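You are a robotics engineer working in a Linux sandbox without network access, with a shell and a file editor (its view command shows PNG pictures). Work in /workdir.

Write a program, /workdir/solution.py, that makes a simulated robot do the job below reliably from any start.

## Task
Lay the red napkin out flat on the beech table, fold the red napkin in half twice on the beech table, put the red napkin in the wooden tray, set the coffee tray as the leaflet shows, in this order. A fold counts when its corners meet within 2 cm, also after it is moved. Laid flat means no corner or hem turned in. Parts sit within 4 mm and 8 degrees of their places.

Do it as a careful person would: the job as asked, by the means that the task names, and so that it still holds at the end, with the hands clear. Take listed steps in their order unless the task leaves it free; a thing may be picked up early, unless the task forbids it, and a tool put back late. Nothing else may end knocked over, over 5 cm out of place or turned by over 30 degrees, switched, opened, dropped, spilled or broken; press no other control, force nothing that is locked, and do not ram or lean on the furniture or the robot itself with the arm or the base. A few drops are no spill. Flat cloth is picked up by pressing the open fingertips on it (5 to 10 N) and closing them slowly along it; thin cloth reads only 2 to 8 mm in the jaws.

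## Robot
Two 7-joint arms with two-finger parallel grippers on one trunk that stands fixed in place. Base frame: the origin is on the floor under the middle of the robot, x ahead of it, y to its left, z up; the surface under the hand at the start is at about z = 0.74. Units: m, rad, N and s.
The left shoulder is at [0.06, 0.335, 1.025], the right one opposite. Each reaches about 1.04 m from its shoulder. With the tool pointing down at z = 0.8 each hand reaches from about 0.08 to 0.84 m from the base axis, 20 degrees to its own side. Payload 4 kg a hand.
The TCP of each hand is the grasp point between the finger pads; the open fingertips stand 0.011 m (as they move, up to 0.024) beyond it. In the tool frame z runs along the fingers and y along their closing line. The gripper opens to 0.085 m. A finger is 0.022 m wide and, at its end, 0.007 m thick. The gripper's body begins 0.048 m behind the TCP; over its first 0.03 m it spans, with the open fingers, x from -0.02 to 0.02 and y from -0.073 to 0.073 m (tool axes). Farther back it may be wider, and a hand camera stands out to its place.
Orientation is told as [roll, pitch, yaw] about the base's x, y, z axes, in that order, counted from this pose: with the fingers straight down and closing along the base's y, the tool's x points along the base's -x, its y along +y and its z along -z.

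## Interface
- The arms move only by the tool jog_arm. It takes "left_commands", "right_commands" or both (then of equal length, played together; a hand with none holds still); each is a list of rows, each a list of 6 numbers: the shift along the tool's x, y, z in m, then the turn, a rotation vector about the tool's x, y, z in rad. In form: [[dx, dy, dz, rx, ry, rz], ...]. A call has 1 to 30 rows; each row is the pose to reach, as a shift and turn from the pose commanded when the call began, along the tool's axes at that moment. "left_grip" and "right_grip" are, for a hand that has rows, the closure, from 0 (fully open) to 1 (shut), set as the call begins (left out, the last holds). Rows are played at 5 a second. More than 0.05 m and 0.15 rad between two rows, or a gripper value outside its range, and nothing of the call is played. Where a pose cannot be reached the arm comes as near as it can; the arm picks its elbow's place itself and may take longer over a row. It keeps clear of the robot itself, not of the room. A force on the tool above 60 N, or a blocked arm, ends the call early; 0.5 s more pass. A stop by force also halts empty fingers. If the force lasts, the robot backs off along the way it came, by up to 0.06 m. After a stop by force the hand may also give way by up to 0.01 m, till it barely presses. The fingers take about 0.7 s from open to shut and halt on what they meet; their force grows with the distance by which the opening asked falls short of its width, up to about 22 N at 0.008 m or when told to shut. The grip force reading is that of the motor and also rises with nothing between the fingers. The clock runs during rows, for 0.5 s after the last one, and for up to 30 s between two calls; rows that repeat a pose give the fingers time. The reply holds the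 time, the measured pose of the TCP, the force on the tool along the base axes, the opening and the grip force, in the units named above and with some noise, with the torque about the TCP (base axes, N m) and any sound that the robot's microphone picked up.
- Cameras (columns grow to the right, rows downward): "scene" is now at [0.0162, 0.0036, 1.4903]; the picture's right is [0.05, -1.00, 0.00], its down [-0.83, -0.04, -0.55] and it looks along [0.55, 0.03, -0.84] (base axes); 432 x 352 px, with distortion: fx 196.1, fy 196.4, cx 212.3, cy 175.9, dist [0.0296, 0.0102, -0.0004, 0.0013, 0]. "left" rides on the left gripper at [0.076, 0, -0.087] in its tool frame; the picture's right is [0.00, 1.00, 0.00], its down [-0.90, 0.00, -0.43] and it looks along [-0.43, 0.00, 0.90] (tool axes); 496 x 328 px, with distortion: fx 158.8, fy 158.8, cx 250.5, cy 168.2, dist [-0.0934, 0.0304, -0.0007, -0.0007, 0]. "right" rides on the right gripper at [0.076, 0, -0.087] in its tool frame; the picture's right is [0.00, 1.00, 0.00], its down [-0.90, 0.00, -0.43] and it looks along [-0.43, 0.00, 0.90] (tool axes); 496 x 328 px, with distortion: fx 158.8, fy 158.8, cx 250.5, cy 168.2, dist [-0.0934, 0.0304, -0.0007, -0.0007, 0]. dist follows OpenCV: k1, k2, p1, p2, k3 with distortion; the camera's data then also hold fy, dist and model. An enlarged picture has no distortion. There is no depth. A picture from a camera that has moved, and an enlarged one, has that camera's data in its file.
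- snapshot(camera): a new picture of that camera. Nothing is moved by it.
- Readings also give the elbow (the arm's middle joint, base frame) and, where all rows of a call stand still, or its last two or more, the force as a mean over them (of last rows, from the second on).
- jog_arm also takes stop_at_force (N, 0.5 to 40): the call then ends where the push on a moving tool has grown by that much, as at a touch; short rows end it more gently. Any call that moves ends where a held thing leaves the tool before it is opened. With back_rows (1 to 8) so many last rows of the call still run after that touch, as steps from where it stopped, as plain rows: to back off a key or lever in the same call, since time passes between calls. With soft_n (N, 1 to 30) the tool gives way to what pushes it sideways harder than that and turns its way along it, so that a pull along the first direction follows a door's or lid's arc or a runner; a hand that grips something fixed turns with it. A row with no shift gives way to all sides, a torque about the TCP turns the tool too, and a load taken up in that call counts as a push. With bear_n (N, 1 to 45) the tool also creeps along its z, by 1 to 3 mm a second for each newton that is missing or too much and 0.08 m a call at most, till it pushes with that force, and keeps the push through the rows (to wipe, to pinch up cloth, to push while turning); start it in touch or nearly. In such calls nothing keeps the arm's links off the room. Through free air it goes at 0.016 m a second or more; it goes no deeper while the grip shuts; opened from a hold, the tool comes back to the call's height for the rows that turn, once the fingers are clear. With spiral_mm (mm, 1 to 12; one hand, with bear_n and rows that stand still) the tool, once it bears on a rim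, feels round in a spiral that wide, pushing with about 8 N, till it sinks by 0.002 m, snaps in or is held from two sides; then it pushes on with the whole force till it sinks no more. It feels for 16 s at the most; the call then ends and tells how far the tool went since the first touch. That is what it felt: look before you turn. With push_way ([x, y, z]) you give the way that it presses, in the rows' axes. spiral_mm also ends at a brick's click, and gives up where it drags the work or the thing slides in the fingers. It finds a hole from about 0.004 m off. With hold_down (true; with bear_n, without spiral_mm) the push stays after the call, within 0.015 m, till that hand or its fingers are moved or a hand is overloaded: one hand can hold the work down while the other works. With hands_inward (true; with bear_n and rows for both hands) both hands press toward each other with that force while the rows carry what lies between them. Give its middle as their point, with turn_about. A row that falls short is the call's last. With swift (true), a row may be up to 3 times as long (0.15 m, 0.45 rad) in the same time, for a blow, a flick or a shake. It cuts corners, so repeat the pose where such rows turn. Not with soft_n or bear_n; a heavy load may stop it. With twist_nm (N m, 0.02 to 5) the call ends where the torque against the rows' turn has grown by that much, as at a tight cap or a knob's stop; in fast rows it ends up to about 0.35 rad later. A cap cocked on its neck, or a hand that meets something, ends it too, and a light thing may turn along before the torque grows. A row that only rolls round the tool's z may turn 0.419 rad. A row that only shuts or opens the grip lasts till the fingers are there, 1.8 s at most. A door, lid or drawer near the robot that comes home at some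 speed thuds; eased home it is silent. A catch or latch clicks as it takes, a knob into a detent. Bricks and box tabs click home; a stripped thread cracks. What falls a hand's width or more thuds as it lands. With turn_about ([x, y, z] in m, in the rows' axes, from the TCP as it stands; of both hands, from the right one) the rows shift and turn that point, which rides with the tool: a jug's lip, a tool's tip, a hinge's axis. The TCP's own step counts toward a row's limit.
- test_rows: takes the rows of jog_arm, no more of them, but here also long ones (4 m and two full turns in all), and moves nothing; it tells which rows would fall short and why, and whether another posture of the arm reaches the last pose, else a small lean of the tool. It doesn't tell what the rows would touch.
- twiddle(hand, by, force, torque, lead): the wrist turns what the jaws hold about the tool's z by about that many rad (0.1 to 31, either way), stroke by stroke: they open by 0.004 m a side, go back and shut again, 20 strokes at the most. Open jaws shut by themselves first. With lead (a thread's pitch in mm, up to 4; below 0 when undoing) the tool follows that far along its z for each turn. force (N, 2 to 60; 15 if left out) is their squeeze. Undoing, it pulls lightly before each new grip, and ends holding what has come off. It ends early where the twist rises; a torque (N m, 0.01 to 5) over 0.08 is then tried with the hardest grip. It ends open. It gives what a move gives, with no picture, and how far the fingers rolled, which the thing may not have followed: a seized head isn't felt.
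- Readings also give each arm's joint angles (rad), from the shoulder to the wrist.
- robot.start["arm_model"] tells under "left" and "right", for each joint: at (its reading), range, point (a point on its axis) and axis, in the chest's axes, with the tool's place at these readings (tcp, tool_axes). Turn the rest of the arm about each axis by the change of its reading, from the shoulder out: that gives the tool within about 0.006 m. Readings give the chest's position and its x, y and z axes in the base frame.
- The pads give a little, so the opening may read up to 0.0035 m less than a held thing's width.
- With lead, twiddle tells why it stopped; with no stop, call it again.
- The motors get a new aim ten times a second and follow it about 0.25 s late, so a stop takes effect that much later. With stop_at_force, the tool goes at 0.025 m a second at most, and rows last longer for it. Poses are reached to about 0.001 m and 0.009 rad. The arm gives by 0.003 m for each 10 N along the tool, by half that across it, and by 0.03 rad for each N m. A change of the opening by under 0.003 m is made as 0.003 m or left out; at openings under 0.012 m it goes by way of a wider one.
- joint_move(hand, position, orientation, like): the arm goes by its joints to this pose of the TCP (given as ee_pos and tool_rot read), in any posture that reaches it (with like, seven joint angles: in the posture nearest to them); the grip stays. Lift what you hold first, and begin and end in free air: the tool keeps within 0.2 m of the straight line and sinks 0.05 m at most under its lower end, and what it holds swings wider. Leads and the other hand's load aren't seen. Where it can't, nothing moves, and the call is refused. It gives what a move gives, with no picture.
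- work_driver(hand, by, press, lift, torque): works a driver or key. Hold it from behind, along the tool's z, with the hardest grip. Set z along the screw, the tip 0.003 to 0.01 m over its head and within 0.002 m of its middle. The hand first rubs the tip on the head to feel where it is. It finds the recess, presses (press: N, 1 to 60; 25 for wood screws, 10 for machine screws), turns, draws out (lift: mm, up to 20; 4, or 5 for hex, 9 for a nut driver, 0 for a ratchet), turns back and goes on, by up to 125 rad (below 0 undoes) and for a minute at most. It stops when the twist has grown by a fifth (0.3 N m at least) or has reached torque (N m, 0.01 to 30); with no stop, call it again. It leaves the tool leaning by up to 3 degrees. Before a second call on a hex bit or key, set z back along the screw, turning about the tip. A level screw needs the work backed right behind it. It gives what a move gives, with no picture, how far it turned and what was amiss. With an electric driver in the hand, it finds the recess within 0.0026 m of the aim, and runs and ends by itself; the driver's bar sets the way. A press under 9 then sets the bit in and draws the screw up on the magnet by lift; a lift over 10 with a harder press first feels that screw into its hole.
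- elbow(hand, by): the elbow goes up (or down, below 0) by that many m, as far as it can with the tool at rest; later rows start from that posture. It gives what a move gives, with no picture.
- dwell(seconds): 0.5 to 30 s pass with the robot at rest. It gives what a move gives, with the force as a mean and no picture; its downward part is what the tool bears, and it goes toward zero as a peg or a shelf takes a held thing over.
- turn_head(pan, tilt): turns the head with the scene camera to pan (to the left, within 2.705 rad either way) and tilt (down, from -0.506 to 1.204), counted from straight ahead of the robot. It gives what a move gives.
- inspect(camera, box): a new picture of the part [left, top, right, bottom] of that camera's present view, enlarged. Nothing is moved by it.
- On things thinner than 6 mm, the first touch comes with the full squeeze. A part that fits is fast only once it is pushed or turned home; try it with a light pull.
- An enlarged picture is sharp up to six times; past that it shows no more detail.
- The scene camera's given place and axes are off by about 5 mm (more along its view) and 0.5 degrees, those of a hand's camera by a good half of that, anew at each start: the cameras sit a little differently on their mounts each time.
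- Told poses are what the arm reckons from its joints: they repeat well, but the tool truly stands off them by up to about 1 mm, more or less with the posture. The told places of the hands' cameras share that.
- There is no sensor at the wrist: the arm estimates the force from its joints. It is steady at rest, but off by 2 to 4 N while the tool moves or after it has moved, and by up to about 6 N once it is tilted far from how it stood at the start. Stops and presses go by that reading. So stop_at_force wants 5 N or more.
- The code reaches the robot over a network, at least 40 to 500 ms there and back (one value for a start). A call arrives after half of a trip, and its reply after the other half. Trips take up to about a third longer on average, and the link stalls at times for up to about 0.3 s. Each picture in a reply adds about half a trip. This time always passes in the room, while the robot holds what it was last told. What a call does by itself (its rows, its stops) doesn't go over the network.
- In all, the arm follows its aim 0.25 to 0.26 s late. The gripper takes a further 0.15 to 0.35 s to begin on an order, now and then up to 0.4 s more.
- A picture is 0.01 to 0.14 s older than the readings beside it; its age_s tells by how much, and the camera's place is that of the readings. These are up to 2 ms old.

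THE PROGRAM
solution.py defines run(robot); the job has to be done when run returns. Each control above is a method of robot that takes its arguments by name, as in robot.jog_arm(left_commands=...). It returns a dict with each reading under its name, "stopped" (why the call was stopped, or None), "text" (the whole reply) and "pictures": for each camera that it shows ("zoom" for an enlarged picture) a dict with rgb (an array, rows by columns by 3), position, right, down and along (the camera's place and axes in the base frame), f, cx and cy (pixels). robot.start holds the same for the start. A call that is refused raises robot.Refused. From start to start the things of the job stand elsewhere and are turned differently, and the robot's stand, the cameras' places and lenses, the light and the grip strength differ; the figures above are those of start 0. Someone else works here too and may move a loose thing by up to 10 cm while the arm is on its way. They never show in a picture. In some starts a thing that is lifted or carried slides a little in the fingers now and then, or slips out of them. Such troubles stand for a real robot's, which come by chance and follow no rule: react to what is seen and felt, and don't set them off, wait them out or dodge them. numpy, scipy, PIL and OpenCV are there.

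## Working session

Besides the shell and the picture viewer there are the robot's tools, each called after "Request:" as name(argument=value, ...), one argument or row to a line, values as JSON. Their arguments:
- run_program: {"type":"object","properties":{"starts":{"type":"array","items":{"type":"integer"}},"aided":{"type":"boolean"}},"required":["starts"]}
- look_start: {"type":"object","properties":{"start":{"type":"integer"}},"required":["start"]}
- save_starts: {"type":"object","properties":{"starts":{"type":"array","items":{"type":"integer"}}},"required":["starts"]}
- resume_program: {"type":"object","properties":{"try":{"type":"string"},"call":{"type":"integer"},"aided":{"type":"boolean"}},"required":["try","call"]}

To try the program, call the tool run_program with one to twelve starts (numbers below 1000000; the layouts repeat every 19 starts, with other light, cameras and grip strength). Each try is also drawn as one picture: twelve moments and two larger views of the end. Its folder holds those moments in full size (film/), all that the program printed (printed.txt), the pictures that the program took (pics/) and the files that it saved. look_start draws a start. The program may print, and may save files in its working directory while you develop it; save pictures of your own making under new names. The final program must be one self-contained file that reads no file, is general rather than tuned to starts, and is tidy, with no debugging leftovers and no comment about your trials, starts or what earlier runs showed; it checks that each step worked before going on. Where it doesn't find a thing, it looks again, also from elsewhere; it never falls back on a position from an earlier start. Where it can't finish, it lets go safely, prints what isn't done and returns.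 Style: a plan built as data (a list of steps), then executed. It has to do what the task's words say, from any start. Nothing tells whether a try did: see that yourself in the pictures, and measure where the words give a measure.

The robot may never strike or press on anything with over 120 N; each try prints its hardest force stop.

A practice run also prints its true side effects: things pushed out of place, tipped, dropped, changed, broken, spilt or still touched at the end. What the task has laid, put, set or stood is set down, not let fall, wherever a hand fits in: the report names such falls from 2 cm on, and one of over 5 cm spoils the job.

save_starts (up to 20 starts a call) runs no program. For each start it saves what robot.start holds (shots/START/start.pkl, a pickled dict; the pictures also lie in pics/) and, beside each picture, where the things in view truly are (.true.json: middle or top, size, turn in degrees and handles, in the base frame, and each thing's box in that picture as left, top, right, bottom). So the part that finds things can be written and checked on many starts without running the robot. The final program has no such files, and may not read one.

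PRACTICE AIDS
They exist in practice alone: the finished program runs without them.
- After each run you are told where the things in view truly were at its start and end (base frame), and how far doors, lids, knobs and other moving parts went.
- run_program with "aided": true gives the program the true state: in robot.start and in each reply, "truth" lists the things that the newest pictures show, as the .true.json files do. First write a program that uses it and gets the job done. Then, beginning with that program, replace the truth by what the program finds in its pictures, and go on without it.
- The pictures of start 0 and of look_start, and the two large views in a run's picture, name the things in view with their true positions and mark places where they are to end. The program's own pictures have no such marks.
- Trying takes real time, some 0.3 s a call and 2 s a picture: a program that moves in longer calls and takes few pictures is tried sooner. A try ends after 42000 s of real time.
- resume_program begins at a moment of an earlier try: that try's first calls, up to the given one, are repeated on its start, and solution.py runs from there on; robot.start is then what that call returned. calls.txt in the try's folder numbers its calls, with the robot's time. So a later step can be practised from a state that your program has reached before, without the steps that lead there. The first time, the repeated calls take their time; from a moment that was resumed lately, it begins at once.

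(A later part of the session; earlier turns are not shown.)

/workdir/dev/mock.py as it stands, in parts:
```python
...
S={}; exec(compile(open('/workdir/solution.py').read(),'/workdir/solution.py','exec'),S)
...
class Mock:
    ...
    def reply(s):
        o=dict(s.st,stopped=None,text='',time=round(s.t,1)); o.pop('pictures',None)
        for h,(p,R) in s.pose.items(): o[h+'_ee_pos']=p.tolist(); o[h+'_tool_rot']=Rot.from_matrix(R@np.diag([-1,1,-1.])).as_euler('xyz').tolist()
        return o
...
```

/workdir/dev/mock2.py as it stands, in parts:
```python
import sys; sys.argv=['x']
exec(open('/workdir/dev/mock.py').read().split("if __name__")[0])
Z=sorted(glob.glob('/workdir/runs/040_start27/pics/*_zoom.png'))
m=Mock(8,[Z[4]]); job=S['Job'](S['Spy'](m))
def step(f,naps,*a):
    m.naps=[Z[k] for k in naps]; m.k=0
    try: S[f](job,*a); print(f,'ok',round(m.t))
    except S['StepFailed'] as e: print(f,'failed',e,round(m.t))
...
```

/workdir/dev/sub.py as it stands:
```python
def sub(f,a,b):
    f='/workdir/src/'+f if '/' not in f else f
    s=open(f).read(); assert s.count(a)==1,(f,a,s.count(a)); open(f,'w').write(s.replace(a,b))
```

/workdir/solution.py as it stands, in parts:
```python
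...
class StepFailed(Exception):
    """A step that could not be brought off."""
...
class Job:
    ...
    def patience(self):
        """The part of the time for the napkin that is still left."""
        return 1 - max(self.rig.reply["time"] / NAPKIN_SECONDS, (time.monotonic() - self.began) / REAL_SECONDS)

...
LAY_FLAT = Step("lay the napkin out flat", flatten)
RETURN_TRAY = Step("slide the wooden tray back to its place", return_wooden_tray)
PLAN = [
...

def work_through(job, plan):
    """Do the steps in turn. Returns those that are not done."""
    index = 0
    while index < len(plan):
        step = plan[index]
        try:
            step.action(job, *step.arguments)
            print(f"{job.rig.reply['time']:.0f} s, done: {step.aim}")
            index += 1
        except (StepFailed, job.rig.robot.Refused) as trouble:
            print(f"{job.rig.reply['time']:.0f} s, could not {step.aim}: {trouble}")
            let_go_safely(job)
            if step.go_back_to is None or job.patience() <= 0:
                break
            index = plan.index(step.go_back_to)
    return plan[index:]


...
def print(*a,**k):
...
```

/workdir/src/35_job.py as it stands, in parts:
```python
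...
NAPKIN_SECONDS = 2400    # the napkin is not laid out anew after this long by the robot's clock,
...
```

```bash
cd /workdir; cat src/55_coffee.py; cat dev/mock.py | tail -30
```

```text
# ---------------------------------------------------------------- finding the coffee things

PART_TRAYS = ("crockery tray", "coffee tray")
SEATS = {"cup": ("saucer", 0.005), "lid": ("dish", 0.0215)}   # what these stand on, and how high above its foot

# The radii and heights of upright cylinders that cover each part, however it is turned.
HULLS = {"saucer": [(0.046, 0.020)], "cup": [(0.0285, 0.055), (0.046, 0.050)], "tumbler": [(0.025, 0.072)],
         "dish": [(0.027, 0.027)], "lid": [(0.0275, 0.018), (0.018, 0.028), (0.007, 0.046)],
         "bottle": [(0.015, 0.060), (0.008, 0.080)]}
CUP_HANDLE = (0.037, 0.0, 0.050)


def hand_points(gap):
    """Points on the outside of the fingers, the hand's body and its camera, in the tool's axes."""
    finger = ((0, 0), (0.008, 0), (0.008, 0.015), (0.011, 0.03), (0.022, 0.04), (0.031, 0.05), (0.033, 0.075))
    return np.array([(x, sense * (gap / 2 + out), fingertip(gap) - back)
                     for out, back in finger for sense in (1, -1) for x in (-0.012, 0, 0.012)]
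                    + [(x, sense * y, z) for x in (-0.02, 0, 0.02) for sense in (1, -1)
                       for y, z in ((0.053 + gap / 5, -0.043), (0.07, -0.06), (0.07, -0.09))]
                    + [(x, y, -0.065) for x in (-0.03, 0.03, 0.065, 0.10) for y in (-0.025, 0, 0.025)]
                    + [(x, y, z) for x in (-0.045, 0.045) for y in (-0.045, 0.045) for z in (-0.12, -0.2)])


def obstacles(job, name):
    """Cylinders that cover the other parts, as rows of x, y, top and radius."""
    return [(*part.place((0, 0, height)), radius)
            for part in job.parts.values() if part.name != name for radius, height in HULLS[part.name]]


def strain(job, tool, outline, posts):
    """How ill a pose suits the right arm: not at all if it is within reach and the outline clears these cylinders."""
    reach = wrist_reach("right", tool)
    points = tool[:3] + outline @ axes_of(tool).T
    xy, z = points[:, :2], points[:, 2]
    things = job.room.things
    room = np.min([things["leaflet"].outside_by(xy) + 0.3 * (z - TABLE_Z) - 0.01, z - TABLE_Z + 0.008]
                  + [np.maximum(np.abs(things[tray].outside_by(xy)), z - FLOOR_Z) for tray in PART_TRAYS]
                  + [np.maximum(length(xy - (x, y)) - radius, z - top) for x, y, top, radius in posts])
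    beyond = max(WRIST_NEAREST + 0.005 - reach, reach - 0.68, 0.28 - length(wrist_of(tool)[:2]), 0)
    return (beyond / 0.015) ** 2 + (max(0.015 - room, 0) / 0.012) ** 2 + 3 * (not yaw_allowed("right", tool))


def stand_over(job, xy, z, facing=None):
    """Hold the right hand's camera nearly over this place, at a yaw that suits the arm and lets it see this heading."""
    rig = job.rig
    now = rig.aim["right"]

    def cost(tool):
        near_leaflet = job.room.things["leaflet"].outside_by(hand_discs(tool)[:2]).min()
        blind = facing is not None and abs(wrap(tool[5] - facing)) > 1.5
        leaned = leaned_into_reach("right", tool)
        return (50 * max(wrist_reach("right", tool) - 0.66, beyond_reach("right", leaned)) + abs(leaned[4]) + blind
                + 3 * (not yaw_allowed("right", leaned)) + 30 * max(0.03 - near_leaflet, 0) + 0.1 * abs(tool[5] - now[5]))

    tool = min((pose(xy + 0.05 * unit(yaw), z, yaw) for yaw in np.radians(np.arange(-300, 1, 30))), key=cost)
    rig.dash({"right": [shifted(now, max(0.90 - now[2], 0)), leaned_into_reach("right", tool)]}, {"right": FULL_GAP})


def floor_under(job, name, xy):
    """The height of a part's foot if it stands here."""
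    base, rise = SEATS.get(name, (None, 0))
    if base in job.parts and length(job.parts[base].foot[:2] - xy) < 0.015:
        return job.parts[base].foot[2] + rise
    on_tray = min(job.room.things[tray].outside_by(xy) for tray in PART_TRAYS) < 0.005
    return FLOOR_Z if on_tray else TABLE_Z


def view_over(job, xy):
    """A view down on this place, with the parts that are set left out."""
    stand_over(job, xy, 0.98)
    view = View(job.rig.snapshot("right"), 0.8)
    for name in job.parts_set:
        view.blank(job.parts[name].bounds(0.002))
    return view


def look_over(job, xy):
    """Note where the parts that are not yet set stand about this place. Returns those that show."""
    view, feet = view_over(job, xy), at_height(xy + lattice(np.eye(2) * 0.003, 60), FLOOR_Z)
    found = parts_in(view, feet, set(SHAPES) - set(job.parts_set))
    for name, part in found.items():
        part.axes = upright(job.parts[name].turn if name in job.parts else job.room.things["crockery tray"].yaw)
    job.parts.update(found)
    return found


def close_view(job, part, margin=0.015):
    return View(job.rig.enlarge("right", part.bounds(margin)), 1.2)


def two_close_views(job, part):
    rig = job.rig
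    stand_over(job, part.middle[:2], 0.91)
    first = close_view(job, part, 0.025)
    rig.dash({"right": shifted(rig.aim["right"], xy=-0.07 * unit(rig.aim["right"][5]))})
    return [first, close_view(job, part, 0.025)]


def look_for_fallen(job, name, xy):
    """The part's pose if it lies on its side about this place, else None."""
    middles = at_height(xy + lattice(np.eye(2) * 0.004, 38), FLOOR_Z + FALLEN[name].radius)
    view = view_over(job, xy)
    parts_in(view, middles - (0, 0, FALLEN[name].radius), set(SHAPES) - {name, *job.parts_set})
    rough = fallen_part_in(view, middles, name)
    part = rough.fitted_freely(two_close_views(job, rough))
    return part if part.fallen and part.score > part.shape.least else None


def look_closely(job, rough):
    """The part's exact pose, from two pictures taken near where it is thought to stand, or None."""
    name, views = rough.name, two_close_views(job, rough)
    foot = at_height(rough.foot[:2], floor_under(job, name, rough.foot[:2]))
    part = Part(name, foot, upright(rough.turn)).fitted(views, 0.012)
    leaning = part.fitted(views, 0.001, free=5)
    if leaning.tilt > np.radians(5) and leaning.score > part.score + 0.03:
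        part = leaning
    if part.score < part.shape.least:
        return None
    if name == "bottle":
        return read_label(job, part)
    if part.shape.period:
        part = part.with_marks_found(views) or part
    job.parts[name] = part
    return part


def read_label(job, bottle):
    """The bottle, turned as its label shows when it is looked at from one side after another."""
    for aside in (0.0, np.pi / 2, -np.pi / 2, np.pi):
        facing = bottle.turn + np.pi / 2 + aside
        stand_over(job, bottle.foot[:2] - 0.1 * unit(facing), 0.88, facing)
        views = [close_view(job, bottle)]
        seen = bottle.fitted(views, 0.003).with_marks_found(views)
        if seen:
            job.parts["bottle"] = Part("bottle", bottle.foot, seen.axes, bottle.score)
            return job.parts["bottle"]
    return None


def find_part(job, name):
    """Look for a part on the crockery tray, then where it was last, then all round; first standing, then fallen."""
    crockery, tray = (job.room.things[tray].centre for tray in PART_TRAYS)
    likely = [crockery, job.parts[name].middle[:2]] if name in job.parts else [crockery]
    around = [centre + (0, aside) for centre in (crockery, tray) for aside in (0.18, -0.18)]
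    for places in (likely, [tray, crockery + (0.12, 0), *around]):
        for xy in places:
            found = look_over(job, xy)
            part = look_closely(job, found[name]) if name in found else None
            if part:
                return part
        for xy in places[::-1] if name in FALLEN else ():
            part = look_for_fallen(job, name, xy)
            if part:
                return part
    raise StepFailed(f"the {name} is not to be seen")


def move_coffee_tray(job, tray):
    """Note a new pose of the copper tray, and so of the parts on it."""
    old, job.room.things["coffee tray"] = job.room.things["coffee tray"], tray
    for part in map(job.parts.get, job.parts_set):
        part.foot[:2], part.axes = tray.place(old.local(part.foot[:2])), upright(tray.yaw - old.yaw) @ part.axes


def track_coffee_tray(job):
    """Bring the copper tray's place up to date if its rim shows elsewhere. Tells whether it shows at all."""
    things = job.room.things
    tray, score = tray_in(View(job.rig.snapshot("right"), 0.8), things["coffee tray"], 0.11)
    if score > 0.55 and length(tray.corners() - things["coffee tray"].corners()).max() > 0.012:
        move_coffee_tray(job, tray)
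    return score > 0.55


def rings_in(picture, tray):
    """The rings that show, each as its place on the tray and its pixel."""
    found = [(local, ring_in(picture, tray.place(local), radius, 0.014)) for local, radius in RINGS.values()]
    return [(local, picture.project(at_height(xy, FLOOR_Z))) for local, xy in found if xy is not None]


def gauge_camera(job):
    """See the copper tray's rings from three sides. That tells where the tray is and how the right camera sits."""
    rig, things = job.rig, job.room.things
    job.park()
    for _ in range(4):
        sightings = []
        for yaw in (-np.pi / 2, -np.pi, -0.3):
            rig.dash({"right": pose(things["coffee tray"].centre + 0.04 * unit(yaw), 0.93, yaw)})
            track_coffee_tray(job)
            tray = things["coffee tray"]
            picture = rig.enlarge("right", at_height(tray.corners(), FLOOR_Z))
            if len(rings_in(picture, tray)) < 3 <= len(rings_in(picture, Box(tray.centre, tray.yaw + np.pi, tray.size))):
                tray.yaw += np.pi
            sightings += [(picture, *ring) for ring in rings_in(picture, tray)]

        def misfit(guess):
            box = Box(guess[:2], guess[2], tray.size)
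            off = [picture.corrected(guess[3:]).project(at_height(box.place(local), FLOOR_Z)) - pixel
                   for picture, local, pixel in sightings]
            return np.concatenate([np.ravel(off) / 0.4, guess[3:6] / 0.003, guess[6:] / 0.005])

        if len(sightings) >= 7:
            fit = least_squares(misfit, [*tray.centre, tray.yaw, *np.zeros(6)], x_scale=0.001, loss="soft_l1", f_scale=2)
            scatter = np.percentile(np.abs(fit.fun[:-6]), 75)
            if scatter < 5:
                things["coffee tray"] = Box(fit.x[:2], fit.x[2], tray.size)
                rig.camera_error["right"] += fit.x[3:]
                if scatter < 2.3 and length(fit.x[3:6]) < 0.005:
                    return
    raise StepFailed("the rings on the coffee tray are not to be seen")


# ---------------------------------------------------------------- setting the coffee tray

# For each part: its width in the jaws, the opening to come with, the radius and the height of the point to take it
# by, how far the tool leans outward there, and into how many ways to grip it a full turn is divided.
HOLDS = {"saucer": (0.003, 0.014, 0.0456, 0.0203, 0.56, 48), "cup": (0.057, 0.073, 0.0, 0.040, 0.0, 48),
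         "tumbler": (0.048, 0.064, 0.0, 0.055, 0.0, 10), "dish": (0.054, 0.067, 0.0, 0.022, 0.0, 48),
         "lid": (0.0124, 0.030, 0.0, 0.040, 0.0, 24), "bottle": (0.030, 0.042, 0.0, 0.047, 0.0, 48)}
FINGER_OVERLAP = 0.010   # how far the fingertips go past that point


class Grip:
    """A way to hold a part: the tool's pose in the part's own axes."""

    def __init__(self, name, yaw, pitch):
        self.width, self.opening, radius, height, lean, _ = HOLDS[name]
        self.yaw, self.pitch = yaw, pitch
        straight = axes_of(pose((0, 0), 0, yaw, roll=-lean))
        self.axes = straight @ Rotation.from_rotvec((0, pitch, 0)).as_matrix()
        self.position = (at_height(radius * unit(yaw + np.pi / 2), height)
                         + (FINGER_OVERLAP - fingertip(self.width)) * self.axes[:, 2])
        self.way_out = -straight[:, 2] * (SHAPES[name].height - height + FINGER_OVERLAP + 0.015)

    def tool(self, part, clear=False):
        """The tool's pose on the part, or just clear of it."""
        tool = pose_from(part.place(self.position + clear * self.way_out), part.axes @ self.axes, 0.0)
        middle = middle_yaw("right", wrist_of(tool))
        tool[5] = middle + wrap(tool[5] - middle)
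        return tool

    def held(self, name, tool):
        """The part's pose while the tool holds it."""
        axes = axes_of(tool) @ self.axes.T
        return Part(name, tool[:3] - axes @ self.position, axes)

    def holds(self, gap):
        return gap > max(self.width - 0.008, 0.0007)


class CrossGrip(Grip):
    """A way to hold a fallen part: across its middle, with the tool aslant, so that it can also hold it upright."""

    def __init__(self, name, yaw, pitch):
        super().__init__(name, yaw, pitch)
        self.opening = min(self.width + 0.024, FULL_GAP)
        self.position = (0, 0, min(HOLDS[name][3], 0.04)) + (0.005 - fingertip(self.width)) * self.axes[:, 2]
        self.way_out = -0.055 * self.axes[:, 2]


def place_of(job, name):
    """The pose that the leaflet gives a part."""
    tray = job.room.things["coffee tray"]
    if name in SEATS:
        base, rise = SEATS[name]
        return Part(name, job.parts[base].place((0, 0, rise)), upright(tray.yaw))
    return Part(name, at_height(tray.place(RINGS[name][0]), FLOOR_Z), upright(tray.yaw))


def choose_grip(job, part, goal):
    """The grip that suits both places best, and how much a plain round part is to be turned from its old lie."""
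    _, opening, _, _, lean, ways = HOLDS[part.name]
    yaws, outline = 2 * np.pi * np.arange(ways) / ways, hand_points(opening)
    twists = wrap(yaws[None, :] - yaws[:, None])
    posts = {where: obstacles(job, part.name) + [(*where.place(CUP_HANDLE), 0.009)] * (part.name == "cup")
             for where in (part, goal)}
    options = []
    for pitch in [0.0] if lean else np.linspace(-0.3, 0.3, 7):
        grips = [Grip(part.name, yaw, pitch) for yaw in yaws]
        here, there = (np.array([strain(job, grip.tool(where), outline, posts[where]) for grip in grips])
                       for where in (part, goal))
        costs = here[:, None] + there + (100 if part.shape.period else 1) * np.abs(twists) + 0.5 * abs(pitch)
        costs += 0.02 * np.abs([grip.tool(part)[5] + 1.0 for grip in grips])[:, None]
        first, last = np.unravel_index(np.argmin(costs), costs.shape)
        options.append((costs[first, last], grips[first], twists[first, last]))
    return min(options, key=lambda option: option[0])[1:]


def pick_up(job, part, grip):
    """Close the jaws on the part, if it is still there. Tells whether they hold it."""
    rig, clear = job.rig, grip.tool(part, clear=True)
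    rig.dash({"right": shifted(clear, max(0.90 - clear[2], 0.0))}, {"right": grip.opening})
    rig.move({"right": clear}, speed=0.15, rest=1)
    seen = part if part.fallen else part.fitted([close_view(job, part)], 0.008)
    if seen.score < 0.6 * part.shape.least or length(seen.foot - part.foot) > 0.004:
        return False
    if rig.move({"right": grip.tool(part)}, speed=0.025, rest=1, stop_at_force=8):
        rig.stay(["right"], gap=max(grip.width - 0.012, 0.0), rows=3)
        if grip.holds(rig.gap("right")) and rig.gap("right") < grip.width + 0.006:
            return True
        rig.stay(["right"], gap=grip.opening)
    rig.move({"right": clear}, speed=0.08)
    return False


def carry(job, part, grip, places):
    """Carry the part over these tool places, as low as is safe. Tells whether it is still held."""
    rig, start, posts = job.rig, job.rig.aim["right"], obstacles(job, part.name)
    load = Part(part.name, (0, 0, 0), np.eye(3)).bounds(0.016 if part.name == "cup" else 0.0)
    outline = np.concatenate([hand_points(grip.width), (load - grip.position) @ grip.axes])

    def route(z):
        return [shifted(tool, z - tool[2]) for tool in (start, *places)]

    def worst(z):
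        return max(strain(job, tool, outline, posts)
                   for first, last in itertools.pairwise(route(z)) for tool in np.linspace(first, last, 12))

    lowest = max(tool[2] for tool in places) + 0.03
    height = min(lowest + np.arange(0, 0.1, 0.01), key=lambda z: worst(z) + z)
    rig.move({"right": route(height)[:1]}, speed=0.08)
    if grip.holds(rig.gap("right")):
        rig.move({"right": route(height)[1:2]}, speed=0.15, spin=0.6, rest=1)
    job.parts[part.name] = grip.held(part.name, rig.aim["right"])
    return grip.holds(rig.gap("right"))


def sight_place(job, name):
    """Look at the ring or the part that this part is to stand on. Tells whether it is where it was thought."""
    rig, tray, goal = job.rig, job.room.things["coffee tray"], place_of(job, name)
    if name in SEATS:
        base = job.parts[SEATS[name][0]]
        seen = base.fitted([close_view(job, base)], 0.010)
        xy = seen.foot[:2] if seen.score > 0.6 * base.shape.least else None
    else:
        xy = ring_in(rig.enlarge("right", goal.bounds(0.015)), goal.foot[:2], RINGS[name][1], 0.014)
    if xy is None:
        return False
    shift = xy - goal.foot[:2]
    if length(shift) > 0.002:
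        move_coffee_tray(job, Box(tray.centre + shift, tray.yaw, tray.size))
    return True


def set_down(job, name, grip, tool):
    """Lower the held part till it stands, with the tool at about this pose, and let go. Tells whether it got there."""
    rig = job.rig
    above = shifted(tool, max(rig.aim["right"][2] - tool[2], 0.03))
    rig.move({"right": [above, shifted(tool, 0.03)]}, speed=0.12, rest=1)
    if rig.move({"right": shifted(tool, 0.005)}, speed=0.025, stop_at_force=6):
        rig.move({"right": shifted(tool, -0.001)}, speed=0.008, rest=1, stop_at_force=6)
    if rig.aim["right"][2] > tool[2] + 0.003 and grip.holds(rig.gap("right")) and "force" not in (rig.reply["stopped"] or ""):
        rig.move({"right": above}, speed=0.08, rest=1)
        return False
    job.parts[name] = grip.held(name, rig.aim["right"])
    rig.stay(["right"], gap=grip.opening, rows=2)
    clear = grip.tool(job.parts[name], clear=True)
    if not rig.move({"right": clear}, speed=0.06):
        rig.move({"right": clear}, speed=0.06)
    return True


def put_down(job, part, grip, twist):
    """Carry the part to its place and stand it there. Where that fails, stand it back where it was."""
    rig = job.rig

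    def goal():
        place = place_of(job, part.name)
        return grip.tool(Part(part.name, place.foot, place.axes @ upright(twist)))

    for _ in range(4):
        if not carry(job, part, grip, [shifted(goal(), xy=0.055 * unit(goal()[5])), goal()]):
            return
        sighted = sight_place(job, part.name)
        if sighted and set_down(job, part.name, grip, goal()):
            return
        rig.move({"right": shifted(rig.aim["right"], 0.06)}, speed=0.12, rest=1)
        if sighted:
            rig.repose("right", shifted(grip.tool(part), 0.16))
        else:
            track_coffee_tray(job)
    if carry(job, part, grip, [grip.tool(part)]) and not set_down(job, part.name, grip, grip.tool(part)):
        raise StepFailed(f"the {part.name} could not be set down")


def stand_up(job, part):
    """Turn a fallen part upright and stand it on a free place beside the crockery tray or on it."""
    room, name, posts = job.room, part.name, obstacles(job, part.name)
    crockery = room.things["crockery tray"]
    places = crockery.centre + lattice(np.eye(2) * 0.04, 6)
    off_rim = crockery.outside_by(places)
    places = places[room.on_table(places, 0.06) & (room.clearance(places, but="crockery tray") > 0.06)
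                    & (np.abs(off_rim) > 0.04) & (off_rim < 0.085)
                    & np.all([length(places - (x, y)) > radius + 0.055 for x, y, _, radius in posts], axis=0)]
    goals = [Part(name, at_height(xy, floor_under(job, name, xy) - 0.002), upright(turn))
             for xy in places for turn in np.radians(np.arange(0, 360, 30))]

    def cost(grip, where):
        tool = grip.tool(where)
        toward_robot = -axes_of(tool)[:2, 2] @ direction(tool[:2] - (0.06, -0.335))
        return (strain(job, tool, hand_points(grip.opening), posts) + 8 * max(toward_robot - 0.6, 0) + tool[4] ** 2
                + 4 * max(-3.8 - tool[5], 0))

    grips = [CrossGrip(name, yaw, sense * pitch) for yaw in (0, np.pi) for sense in (1, -1)
             for pitch in np.linspace(0.3, 1.3, 6)]
    grips = sorted(grips, key=lambda grip: cost(grip, part))[:5]
    options = [(here + cost(grip, goal) + 0.3 * abs(grip.tool(goal)[5] - yaw) + 2 * length(goal.foot - part.foot), grip, goal)
               for grip in grips for here, yaw in [(cost(grip, part), grip.tool(part)[5])] for goal in goals]
    _, grip, goal = min(options, key=lambda option: option[0] + job.chance.normal(0, 0.2))
    job.parts[name] = part
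    if pick_up(job, part, grip) and carry(job, part, grip, [grip.tool(goal)]):
        if not set_down(job, name, grip, grip.tool(goal)):
            raise StepFailed(f"the {name} could not be set down")
    job.rig.move({"right": shifted(job.rig.aim["right"], 0.08)})


def sits_at(part, goal, slack=1.0):
    """Whether a part stands at its place, with room to spare for the camera's error."""
    turn = wrap(part.turn - goal.turn, part.shape.period) if part.shape.period else 0.0
    return (length(part.foot - goal.foot) < 0.0025 * slack and abs(turn) < np.radians(5) * slack
            and part.tilt < np.radians(5) * slack)


def set_part(job, name):
    """Bring one part to its place on the coffee tray, and see that it stands there."""
    part = None
    for attempt in range(8):
        if job.rig.wound_up("right"):
            job.park(["right"])
        part = part or find_part(job, name)
        if part.fallen:
            stand_up(job, part)
            part = None
            continue
        grip, twist = choose_grip(job, part, place_of(job, name))
        if pick_up(job, part, grip):
            put_down(job, part, grip, twist)
        part = look_closely(job, job.parts[name])
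        if part and sits_at(part, place_of(job, name), 1.0 + 0.08 * attempt):
            job.parts_set.append(name)
            return
    raise StepFailed(f"the {name} would not stand at its place")
                if not 0.245<d<0.72: print('reach',h,q.round(3),round(d,3))
            if h+'_grip' in k:
                g=0.085*(1-k[h+'_grip']); was=s.st[h+'_finger_gap']; s.hold=h=='left' and g==0 and abs(p[2]-0.780)<0.002
                if g>0.015 and 0<was<0.002 and h=='left': s.k+=1
                s.st[h+'_finger_gap']=max(g,0.006 if s.hold else 0.0015)
            if s.hold and h=='left': s.ws+=(R@rows[-1,:3])[:2]
            s.pose[h]=(p+R@rows[-1,:3],R@Rot.from_rotvec(rows[-1,3:]).as_matrix())
        s.t+=len(rows)/5+0.7; return s.reply()
    def cam(s,c):
        d=dict(s.start['pictures'][c]); d['dist']=None
        if c!='scene':
            p,R=s.pose[c]; d.update(position=p+R@[.076,0,-.087],right=R@[0,1,0],down=R@[-.903,0,-.43],along=R@[-.43,0,.903])
        d['fy']=d['f']; return d
    def render(s,d,W,H):
        u,v=np.meshgrid(np.arange(W),np.arange(H)); ray=((u-d['cx'])/d['f'])[...,None]*d['right']+((v-d['cy'])/d['f'])[...,None]*d['down']+np.array(d['along'])
        X=d['position']+ray*((0.744-d['position'][2])/np.minimum(ray[...,2:],-1e-3))
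        d['rgb']=S['sample'](cv2.GaussianBlur(s.world(),(0,0),0.8),s.v.pixel(X[...,:2])); return d
    def snapshot(s,camera):
        d=s.cam(camera); H,W=d['rgb'].shape[:2]; return dict(s.reply(),pictures={camera:s.render(d,W,H)})
    def inspect(s,camera,box):
        d=s.cam(camera); H,W=d['rgb'].shape[:2]; k=min(W/(box[2]-box[0]),H/(box[3]-box[1]))
        d.update(f=d['f']*k,fy=d['f']*k,cx=(d['cx']-box[0])*k,cy=(d['cy']-box[1])*k)
        return dict(s.reply(),pictures={'zoom':s.render(d,int(k*(box[2]-box[0])),int(k*(box[3]-box[1])))})
    def turn_head(s,**k): return s.reply()
    def dwell(s,**k): return s.reply()
    def joint_move(s,hand,position,orientation,like=None):
        s.pose[hand]=(np.array(position),S['axes_of'](np.r_[0,0,0,orientation])); s.st[hand+'_joint angles']=like; return s.reply()
if __name__=='__main__':
    n=int(sys.argv[1]); naps=[sorted(glob.glob(f'/workdir/runs/{a}/pics/*_zoom.png'))[int(b)] for a,b in (x.split(':') for x in sys.argv[2:])]
    S['run'](Mock(n,naps))
```

Request:
save_starts(
  starts=[0],
)

```text
shots/0: start.pkl, pics/000_scene.true.json, pics/000_right.true.json, pics/000_left.true.json
```

```bash
cd /workdir; cat src/*.py > solution.py; python3 -m pyflakes solution.py; awk 'length>125' solution.py | head; grep -n -i -E "trial|start [0-9]|run [0-9]|debug|open\(|truth" solution.py; for s in 201 204 211; do echo $s; cat runs/044_start$s/printed.txt | cut -c1-400 | tail -4; done; cat > /tmp/mk4.py <<'EOF'
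import sys; sys.argv=['x']
exec(open('/workdir/dev/mock.py').read().split("if __name__")[0])
Z=sorted(glob.glob('/workdir/runs/040_start27/pics/*_zoom.png'))
m=Mock(8,[Z[5]]); job=S['Job'](m)
S['survey'](job); print(job.patience())
print([s.aim for s in S['work_through'](job,S['PLAN'][S['PLAN'].index(S['RETURN_TRAY']):])])
EOF
cd /tmp/mk; timeout 200 python3 /tmp/mk4.py 2>&1 | tail
```

```text
    if rig.aim["right"][2] > tool[2] + 0.003 and grip.holds(rig.gap("right")) and "force" not in (rig.reply["stopped"] or ""):
    options = [(here + cost(grip, goal) + 0.3 * abs(grip.tool(goal)[5] - yaw) + 2 * length(goal.foot - part.foot), grip, goal)
201
end 61 real 461; 
204
end 81 real 606; 
211
end 83 real 548; 
0.9988333333333334
3 s, done: slide the wooden tray back to its place
28 s, could not find the rings on the coffee tray: the rings on the coffee tray are not to be seen
['find the rings on the coffee tray', 'stand the saucer on its ring', 'stand the cup on the saucer, handle to the right', 'stand the tumbler on its ring', 'stand the sweet dish on its ring', 'put the lid on the dish', 'stand the bottle on its ring, label to the front', 'take the hands clear']
python3.13: No module named pyflakes
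```

```bash
cd /workdir && grep -n "REAL_SECONDS\|NAPKIN_SECONDS" src/*.py && wc -l solution.py && ls
```

```text
src/35_job.py:8:NAPKIN_SECONDS = 2400    # the napkin is not laid out anew after this long by the robot's clock,
src/35_job.py:9:REAL_SECONDS = 17500     # nor after this much real time, so that the program ends of itself
src/35_job.py:51:        return 1 - max(self.rig.reply["time"] / NAPKIN_SECONDS, (time.monotonic() - self.began) / REAL_SECONDS)
2293 solution.py
__pycache__
dev
old
pics
runs
shots
solution.py
src
src_v1
start0
```

Request:
save_starts(
  starts=[0],
)

```text
shots/0: start.pkl, pics/000_scene.true.json, pics/000_right.true.json, pics/000_left.true.json
```

```bash
cd /workdir && grep -rn "time\.time\|monotonic\|perf_counter" dev/*.py dev/*.sh old/src_052 2>/dev/null | head -20; sed -n 1,120p src/35_job.py; cat src/90_plan.py; nproc; uptime
```

```text
dev/base.py:34:        N=len(path[h]); t=time.time(); i=0
dev/base.py:52:        log('go',N,'real',round(time.time()-t,1),'t',s.last['time'],s.last['stopped'],*[(h[0],s.last[h+'_ee_pos'],s.last[h+'_tool_rot'],'F',s.last[h+'_contact_force'],'gap',s.last[h+'_finger_gap'],s.last[h+'_grasp_force'],'j7',s.last[h+'_joint angles'][6]) for h in goals])
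dev/e5.py:84:    job=Job(Spy(robot)); log('START',_time.time())
dev/e5.py:88:    log('END',_time.time())
dev/e6.py:77:    job=Job(Spy(robot)); log('START',_time.time())
dev/e6.py:80:    log('END',_time.time())
dev/e7.py:68:    job=Job(Spy(robot)); log('START',_time.time())
dev/e7.py:73:    log('END',_time.time())
dev/e8body.py:73:    job=Job(Spy(robot)); log('START',_time.time())
dev/e8body.py:78:    log('END',_time.time())
dev/n1.py:2:    job=Job(Spy(robot)); log('START',_time.time()); LIMIT[0]=420
dev/n1.py:19:    log('END',_time.time())
dev/rg.py:26:                near=loadpic(pm[int(m[0].split()[0][1:])]); t0=time.time(); sh,sc,s2,b=register(far,near,spot); dt=time.time()-t0
dev/tg.py:14:    o=[]; t0=time.time(); job.rig.aim['right'][5]=-1.57
dev/tg.py:24:    print('%2d'%s,' | '.join(o),round(time.time()-t0))
dev/tp.py:5:    P,T,tool=loadc(s,n); V=View(P,1.2 if 'z' in n else 0.8); K=T['crockery tray']; o=[]; t0=time.time()
dev/tp2.py:4:    print(k); t0=time.time(); rows=[]
dev/tp2.py:12:    print('  secs',round((time.time()-t0)/12,2))
dev/tp3.py:3:    o=[]; t0=time.time()
dev/tp3.py:8:    print(s,' | '.join(o),round(time.time()-t0))


# ---------------------------------------------------------------- getting ready, and the wooden tray

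PARKED = {"left": pose((0.42, 0.40), 1.03, np.pi / 2), "right": pose((0.42, -0.42), 1.03, -np.pi / 2)}
RIM_MIDDLE = 0.1165      # from the wooden tray's centre
STRIP_WIDTH = 0.50       # the free strip wanted for spreading the napkin
NAPKIN_SECONDS = 2400    # the napkin is not laid out anew after this long by the robot's clock,
REAL_SECONDS = 17500     # nor after this much real time, so that the program ends of itself


def way_to_park(hand, tool):
    """Up first, and apart from the other hand before turning."""
    lifted = pose(tool[:2], max(tool[2], 0.90), tool[5])
    apart = pose(0.65 * tool[:2] + 0.35 * PARKED[hand][:2], max(tool[2], 0.96), tool[5])
    return [leaned_into_reach(hand, lifted), leaned_into_reach(hand, apart), PARKED[hand]]


class Job:
    """The robot and what it knows of the table."""

    def __init__(self, robot):
        self.rig = Rig(robot)
        self.began = time.monotonic()
        self.room = None
        self.tray_shift = np.zeros(2)    # how far the robot itself has slid the wooden tray
        self.misses = 0                  # pinches in a row that did not get the napkin
        self.top_stripes = None          # where the stripes begin at the corner that the folds bring to the top
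        self.chance = np.random.default_rng(0)
        self.parts = {}
        self.parts_set = []

    def park(self, hands=HANDS):
        """Raise these hands and take them to the sides, out of the scene camera's view and of each other's way."""
        rig = self.rig
        for _ in range(3):
            away = [hand for hand in hands if length(rig.aim[hand][:3] - PARKED[hand][:3]) > 0.03]
            if away:
                rig.dash({hand: way_to_park(hand, rig.aim[hand]) for hand in away})
            astray = [hand for hand in away if rig.wound_up(hand) or length(rig.aim[hand] - PARKED[hand]) > 0.1]
            if all([rig.repose(hand, shifted(PARKED[hand], 0.02)) for hand in astray]):
                return

    def correct_scene(self, offset):
        """Allow for things lying this far from where the scene camera shows them."""
        self.room.shift(offset)
        self.rig.camera_error["scene"][:3] += self.rig.lens["scene"][0].axes @ at_height(offset, 0.0)

    def patience(self):
        """The part of the time for the napkin that is still left."""
        return 1 - max(self.rig.reply["time"] / NAPKIN_SECONDS, (time.monotonic() - self.began) / REAL_SECONDS)

    def strip_middle(self):
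        """The y at which the napkin is laid out."""
        right, left = self.room.free_sides()
        return float(np.clip(0.0, right + 0.21, max(left - 0.21, right + 0.21)))


def survey(job):
    """Bring the arms into their usual posture and find the things on the table."""
    rig = job.rig
    for hand in HANDS:
        if rig.wound_up(hand) or rig.reply[hand + "_joint angles"][6] < 0.9:
            rig.repose(hand, pose((0.45, 0.27 * SIDE[hand]), 1.05, 0.0))
    rig.level_head()
    rig.dash({"left": pose((0.42, 0.40), 1.08, np.pi / 2), "right": pose((0.42, -0.45), 1.08, -np.pi / 2)})
    for hand in HANDS:
        rig.gauge_by_fingers(hand)
    job.room = Room(rig.snapshot("scene"))
    from_afar = job.room.things["wooden tray"].centre
    offset = look_at_wooden_tray(job).centre - from_afar
    if length(offset) < 0.035:
        job.correct_scene(offset / 2)


def look_at_wooden_tray(job):
    for height in (1.06, 1.11):
        job.rig.dash({"left": pose(job.room.things["wooden tray"].centre + (0, 0.06), height, np.pi / 2)})
        if job.room.find_again("wooden tray", job.rig.snapshot("left")):
            return job.room.things["wooden tray"]
    raise StepFailed("the wooden tray is not to be seen")


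def slide_wooden_tray(job, shift):
    """Take the tray by the middle of its left rim and slide it, till it has been slid by this much in all."""
    rig, room = job.rig, job.room
    for _ in range(6):
        tray = room.things["wooden tray"]
        if length(shift - job.tray_shift) < 0.012:
            return
        outward = np.pi / 2 + wrap(tray.yaw, np.pi / 2)
        grip = pose(tray.centre + RIM_MIDDLE * unit(outward), 0.780, outward + np.pi / 2)
        rig.dash({"left": shifted(grip, 0.25)}, {"left": 0.045})
        if not room.find_again("wooden tray", rig.snapshot("left")):
            look_at_wooden_tray(job)
        if length(room.things["wooden tray"].centre - tray.centre) > 0.012:
            continue
        rig.move({"left": shifted(grip, 0.03)}, rest=1)
        if rig.move({"left": grip}, speed=0.025, stop_at_force=8):
            rig.stay(["left"], gap=0.0)
            if 0.002 < rig.gap("left") < 0.02:
                rig.move({"left": shifted(grip, xy=shift - job.tray_shift)}, speed=0.15, rest=1)
                way = rig.aim["left"][:2] - grip[:2]
                job.tray_shift += way
                room.things["wooden tray"] = Box(tray.centre + way, tray.yaw, tray.size)
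            rig.stay(["left"], gap=0.04)
        rig.move({"left": shifted(rig.aim["left"], 0.08)}, go_on=True)
        look_at_wooden_tray(job)
    raise StepFailed("the wooden tray would not slide")


def make_room(job):
    """Slide the wooden tray aside, as far as spreading the napkin needs."""
    room = job.room
    right, left = room.free_sides()
    way = min(STRIP_WIDTH - (left - right), room.left - 0.01 - room.things["wooden tray"].corners()[:, 1].max())
    if way > 0.03:
        slide_wooden_tray(job, job.tray_shift + (0, way))




# ---------------------------------------------------------------- the plan

# For each step: what it is to do, the function that does and checks it, its arguments, and the step to go back to.
Step = collections.namedtuple("Step", "aim action arguments go_back_to", defaults=((), None))
LAY_FLAT = Step("lay the napkin out flat", flatten)
RETURN_TRAY = Step("slide the wooden tray back to its place", return_wooden_tray)
PLAN = [
    Step("find the things on the table", survey),
    Step("make room for the napkin", make_room),
    LAY_FLAT,
    Step("fold the napkin in half", fold_once, go_back_to=LAY_FLAT),
    Step("fold the napkin in half again", fold_again, go_back_to=LAY_FLAT),
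    Step("put the napkin in the wooden tray", put_away, go_back_to=LAY_FLAT),
    RETURN_TRAY,
    Step("find the rings on the coffee tray", gauge_camera),
    Step("stand the saucer on its ring", set_part, ["saucer"]),
    Step("stand the cup on the saucer, handle to the right", set_part, ["cup"]),
    Step("stand the tumbler on its ring", set_part, ["tumbler"]),
    Step("stand the sweet dish on its ring", set_part, ["dish"]),
    Step("put the lid on the dish", set_part, ["lid"]),
    Step("stand the bottle on its ring, label to the front", set_part, ["bottle"]),
    Step("take the hands clear", Job.park),
]


def let_go_safely(job):
    """Lower whatever a hand still holds till it rests, open that hand, and take both hands clear."""
    rig = job.rig
    for hand in holding(job, HANDS):
        if rig.reply[hand + "_grasp_force"] > 5:
            rig.move({hand: shifted(rig.aim[hand], TABLE_Z + 0.03 - rig.aim[hand][2])}, speed=0.025, stop_at_force=6)
            rig.stay([hand], gap=rig.gap(hand) + 0.02)
    job.park()


def work_through(job, plan):
    """Do the steps in turn. Returns those that are not done."""
    index = 0
    while index < len(plan):
        step = plan[index]
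        try:
            step.action(job, *step.arguments)
            print(f"{job.rig.reply['time']:.0f} s, done: {step.aim}")
            index += 1
        except (StepFailed, job.rig.robot.Refused) as trouble:
            print(f"{job.rig.reply['time']:.0f} s, could not {step.aim}: {trouble}")
            let_go_safely(job)
            if step.go_back_to is None or job.patience() <= 0:
                break
            index = plan.index(step.go_back_to)
    return plan[index:]


def run(robot):
    job = Job(robot)
    not_done = work_through(job, PLAN)
    if RETURN_TRAY in not_done[1:] and job.tray_shift.any() and not work_through(job, [RETURN_TRAY, PLAN[-1]]):
        not_done.remove(RETURN_TRAY)
    if not_done:
        print("Not done: " + "; ".join(step.aim for step in not_done))
2
 11:33:23 up 2 days,  3:37,  0 users,  load average: 0.01, 0.01, 0.00
```

```bash
cd /workdir && ls runs | tail -30; for d in runs/052*; do grep -h "START\|END" $d/printed.txt | tr '\n' ' '; tail -1 $d/calls.txt | cut -c1-60; done; grep -n "patience" src/*.py
```

```text
044_start201
044_start204
044_start211
046_start114
046_start115
046_start116
046_start117
046_start118
046_start119
046_start126
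046_start127
046_start128
046_start129
046_start130
046_start131
048_start129
049_start126
052_start120
052_start121
052_start122
052_start123
052_start124
052_start125
052_start132
052_start133
052_start135
052_start137
052_start145
052_start148
054_start148
270 493.5 s inspect
314 528.3 s inspect
252 515.1 s inspect
246 493.2 s inspect
237 516.6 s inspect
340 618.5 s inspect
238 473.0 s inspect
245 479.3 s inspect
286 554.4 s inspect
265 517.8 s inspect
271 507.8 s inspect
262 469.6 s inspect
src/35_job.py:49:    def patience(self):
src/42_flatten.py:276:    while job.patience() > 0:
src/45_fold.py:58:    limit = CORNER_PLAY - margin * np.clip(3 * job.patience(), 0, 1)
src/90_plan.py:50:            if step.go_back_to is None or job.patience() <= 0:
```

```bash
cd /workdir && grep -H "START\|END " runs/*/printed.txt | tail -12; for d in $(grep -l "^END\| END " runs/*/printed.txt | tail -4); do echo $d; tail -1 $(dirname $d)/calls.txt; done; ls -la --time-style=full-iso runs/042_start200 | head; head -c 1500 runs/042_start200/printed.txt
```

```text
total 19352
drwxr-xr-x   4 agent agent    4096 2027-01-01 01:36:39.715982048 +0000 .
drwxr-xr-x 167 agent agent    4096 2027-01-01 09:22:35.462325086 +0000 ..
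-rw-r--r--   1 agent agent   14348 1970-01-01 00:00:00.000000000 +0000 calls.txt
drwxr-xr-x   2 agent agent    4096 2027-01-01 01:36:39.639982045 +0000 film
-rw-r--r--   1 agent agent 1528017 1970-01-01 00:00:00.000000000 +0000 film.png
-rw-r--r--   1 agent agent  129003 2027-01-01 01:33:07.919974307 +0000 log.txt
drwxr-xr-x   2 agent agent   12288 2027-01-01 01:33:07.764628633 +0000 pics
-rw-r--r--   1 agent agent     129 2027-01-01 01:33:07.915974307 +0000 printed.txt
-rw-r--r--   1 agent agent  122339 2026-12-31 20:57:16.411602930 +0000 solution.py
flat 204;  the second fold is not true; flat 739;  the second fold is not true; flat 981;  the second fold is not true; time up; 
```

```bash
cd /workdir && grep -H "START\|END" runs/*/log.txt | tail -12; for d in $(grep -l "END" runs/*/log.txt | tail -4); do echo $d; tail -1 $(dirname $d)/calls.txt; done; grep -n "time\.\(time\|mono\)" runs/042_start200/solution.py runs/052_start120/solution.py; tail -5 runs/042_start200/log.txt | cut -c1-300; tail -2 runs/042_start200/calls.txt
```

```text
runs/052_start132/log.txt:START 1798787053.1838481
runs/052_start132/log.txt:END 1798793812.0503438
runs/052_start133/log.txt:START 1798787046.4071724
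runs/052_start133/log.txt:END 1798793745.8702626
runs/052_start135/log.txt:START 1798787045.8329787
runs/052_start135/log.txt:END 1798793870.717673
runs/052_start137/log.txt:START 1798786962.6654997
runs/052_start137/log.txt:END 1798794185.3470995
runs/052_start145/log.txt:START 1798787051.4098523
runs/052_start145/log.txt:END 1798793698.5329535
runs/052_start148/log.txt:START 1798786963.3731754
runs/052_start148/log.txt:END 1798793696.4396558
runs/052_start135/log.txt
286 554.4 s inspect
runs/052_start137/log.txt
265 517.8 s inspect
runs/052_start145/log.txt
271 507.8 s inspect
runs/052_start148/log.txt
262 469.6 s inspect
runs/042_start200/solution.py:2198:            t=_time.time(); o=f(**k); s.n+=1; s.note(o)
runs/042_start200/solution.py:2390:T0=_time.time()
runs/042_start200/solution.py:2391:def real(): return _time.time()-T0
runs/042_start200/solution.py:2412:    log('START',_time.time())
runs/042_start200/solution.py:2416:    log('END',_time.time())
runs/052_start120/solution.py:2248:            t=_time.time(); o=f(**k); s.n+=1; s.note(o)
runs/052_start120/solution.py:2440:T0=_time.time()
runs/052_start120/solution.py:2441:def real(): return _time.time()-T0
runs/052_start120/solution.py:2474:    job=Job(Spy(robot)); log('START',_time.time())
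runs/052_start120/solution.py:2483:    log('END',_time.time())
#709 join 0 {'hand': 'right','position': [.42,-.42,1.05],'orientation': [0,0,-1.5707963267948966]} t 1409.5  R [.421,-.42,1.05] [0,0,-1.57] F[1.0,0,-.0] gap 0.0543 q[-.7,.2,-.5,1.7,.1,1.3,1.7]
#710 inspect scene
LOOK 59 call 710 t 1409.5 area 0.659 hem 0.78 sides [.233,.282,.196,.256] bulge 0.019 blunt [0,7,13,-9] corners [([.546,.137],.89,0),([.321,.12],.91,0)]
PRINT time up real 16550
END 1798767187.921742
709 1409.5 s joint_move
710 1409.8 s inspect
```

```bash
cd /workdir && cat > /tmp/ed.py <<'EOF'
exec(open('dev/sub.py').read())
sub('35_job.py', '''NAPKIN_SECONDS = 2400    # the napkin is not laid out anew after this long by the robot's clock,
REAL_SECONDS = 17500     # nor after this much real time, so that the program ends of itself
''', '''NAPKIN_SECONDS = 2400    # the napkin is not laid out anew after this long by the robot's clock
REAL_SECONDS = 18200     # no step is begun after this much real time, so that the program ends of itself
NAPKIN_SHARE = 0.75      # the part of that real time which the napkin may take
''')
sub('35_job.py', 'self.began = time.monotonic()', 'self.began = time.time()')
sub('35_job.py', '''    def patience(self):
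        """The part of the time for the napkin that is still left."""
        return 1 - max(self.rig.reply["time"] / NAPKIN_SECONDS, (time.monotonic() - self.began) / REAL_SECONDS)
''', '''    def time_used(self):
        """The part of the real time that has passed."""
        return (time.time() - self.began) / REAL_SECONDS

    def patience(self):
        """The part of the time for the napkin that is still left."""
        return 1 - max(self.rig.reply["time"] / NAPKIN_SECONDS, self.time_used() / NAPKIN_SHARE)
''')
sub('90_plan.py', '''        try:
            step.action(job, *step.arguments)
''', '''        try:
            if job.time_used() > 1:
                raise StepFailed("the time is up")
            step.action(job, *step.arguments)
''')
EOF
python3 /tmp/ed.py && cat src/*.py > solution.py && python3 -m py_compile solution.py && grep -n "time\.\(time\|mono\|sleep\)\|^import\|^from" solution.py && sed -n 265,320p src/42_flatten.py && ls dev | tr '\n' ' '; (python3 -m pyflakes solution.py 2>&1 | head)
```

```text
2:import collections
3:import copy
4:import itertools
5:import re
6:import time
8:import cv2
9:import numpy as np
10:from scipy import ndimage
11:from scipy.optimize import least_squares
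12:from scipy.spatial.transform import Rotation
720:        self.began = time.time()
747:        return (time.time() - self.began) / REAL_SECONDS


def needs_no_smoothing(cloth):
    diagonals = length(cloth.frame()[:2] - cloth.frame()[2:])
    return (is_whole_square(cloth, -0.003) and cloth.confirmed().all() and cloth.bulge() < 0.009
            and np.ptp(diagonals) < 0.015)


def flatten(job):
    """Spread the napkin again and again, each time by the best places that show, and smooth it, till it lies flat."""
    areas, last_hem, smoothed, eased = [], None, 0, 0.0
    while job.patience() > 0:
        cloth = look_at_napkin(job)
        if (smoothed or needs_no_smoothing(cloth)) and is_whole_square(cloth, eased) and not has_tuck(cloth, eased):
            return
        if smoothed < 2 and is_whole_square(cloth, 0.012 if smoothed else 0.03):
            stroke_corners(job, cloth, [(0, 2), (1, 3)], stretch=True)
            smoothed, eased = smoothed + 1, min(eased + 0.002, 0.008)
            continue
        if smoothed and is_whole_square(cloth, 0.02) and has_tuck(cloth, eased):
            spread = plan_turning_over(job, cloth)
        else:
            areas += [cloth.area] * (not job.misses)
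            stuck = len(areas) > 3 and max(areas[-3:]) < 0.58 * NAPKIN ** 2
            spread = plan_spread(job, cloth, last_hem, one_handed=stuck or job.misses > 3)
        if len(spread.holds) == 1:
            areas.clear()
        if spread.run(cloth):
            last_hem = spread.end if spread.by_hem else None
            if spread.turn_over:
                stroke_corners(job, look_at_napkin(job), [(1, 2)], stretch=False)
        smoothed = 0
    raise StepFailed("the napkin would not lie flat")
base.py cal.pkl cal.py cmpmask.py col.py cs.py cy2.py cyc.py draw.py e2.py e3.py e4.py e5.py e6.py e7.py e8body.py ec.py est.py ev.py ex.sh f1est.py f1tab.py f2tab.py fe.py fe2.py fe3.py fe4.py fg.py fl.py fl2.py fs.py fv.py ik.py k.py k2.py lat.py lb.py lk.py ly.py m.py mk.sh mock.py mock2.py mont.py n1.py near.py nn.py pa.py pb.py pe.py pg.py pk.py pl.py pm.py puck.py rg.py rt.py seq.py show.sh stk.py su.py sub.py t.py tg.py tops.py tp.py tp2.py tp3.py tr.py v.sh vis.py w1.py wa.py wd.py wrap.py wrapc.py wu.py wx.py x0.py x1.py x2.py x3.py zq.py zs.py 
python3.13: No module named pyflakes
```

```bash
cd /workdir && cat dev/mock2.py | head -60; timeout 200 python3 dev/mock2.py 2>&1 | tail -20
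```

```text
import sys; sys.argv=['x']
exec(open('/workdir/dev/mock.py').read().split("if __name__")[0])
Z=sorted(glob.glob('/workdir/runs/040_start27/pics/*_zoom.png'))
m=Mock(8,[Z[4]]); job=S['Job'](S['Spy'](m))
def step(f,naps,*a):
    m.naps=[Z[k] for k in naps]; m.k=0
    try: S[f](job,*a); print(f,'ok',round(m.t))
    except S['StepFailed'] as e: print(f,'failed',e,round(m.t))
step('survey',[4]); step('make_room',[4]); step('fold_once',[5,6,6,6])
m.k=0
old=S['wipe_down']
def lh(*a): old(*a); m.naps=[Z[9]]
S['wipe_down']=lh
step('fold_again',[6]); step('put_away',[9])
Traceback (most recent call last):
  File "/workdir/dev/mock2.py", line 4, in <module>
    m=Mock(8,[Z[4]]); job=S['Job'](S['Spy'](m))
                                   ~^^^^^^^
KeyError: 'Spy'
```

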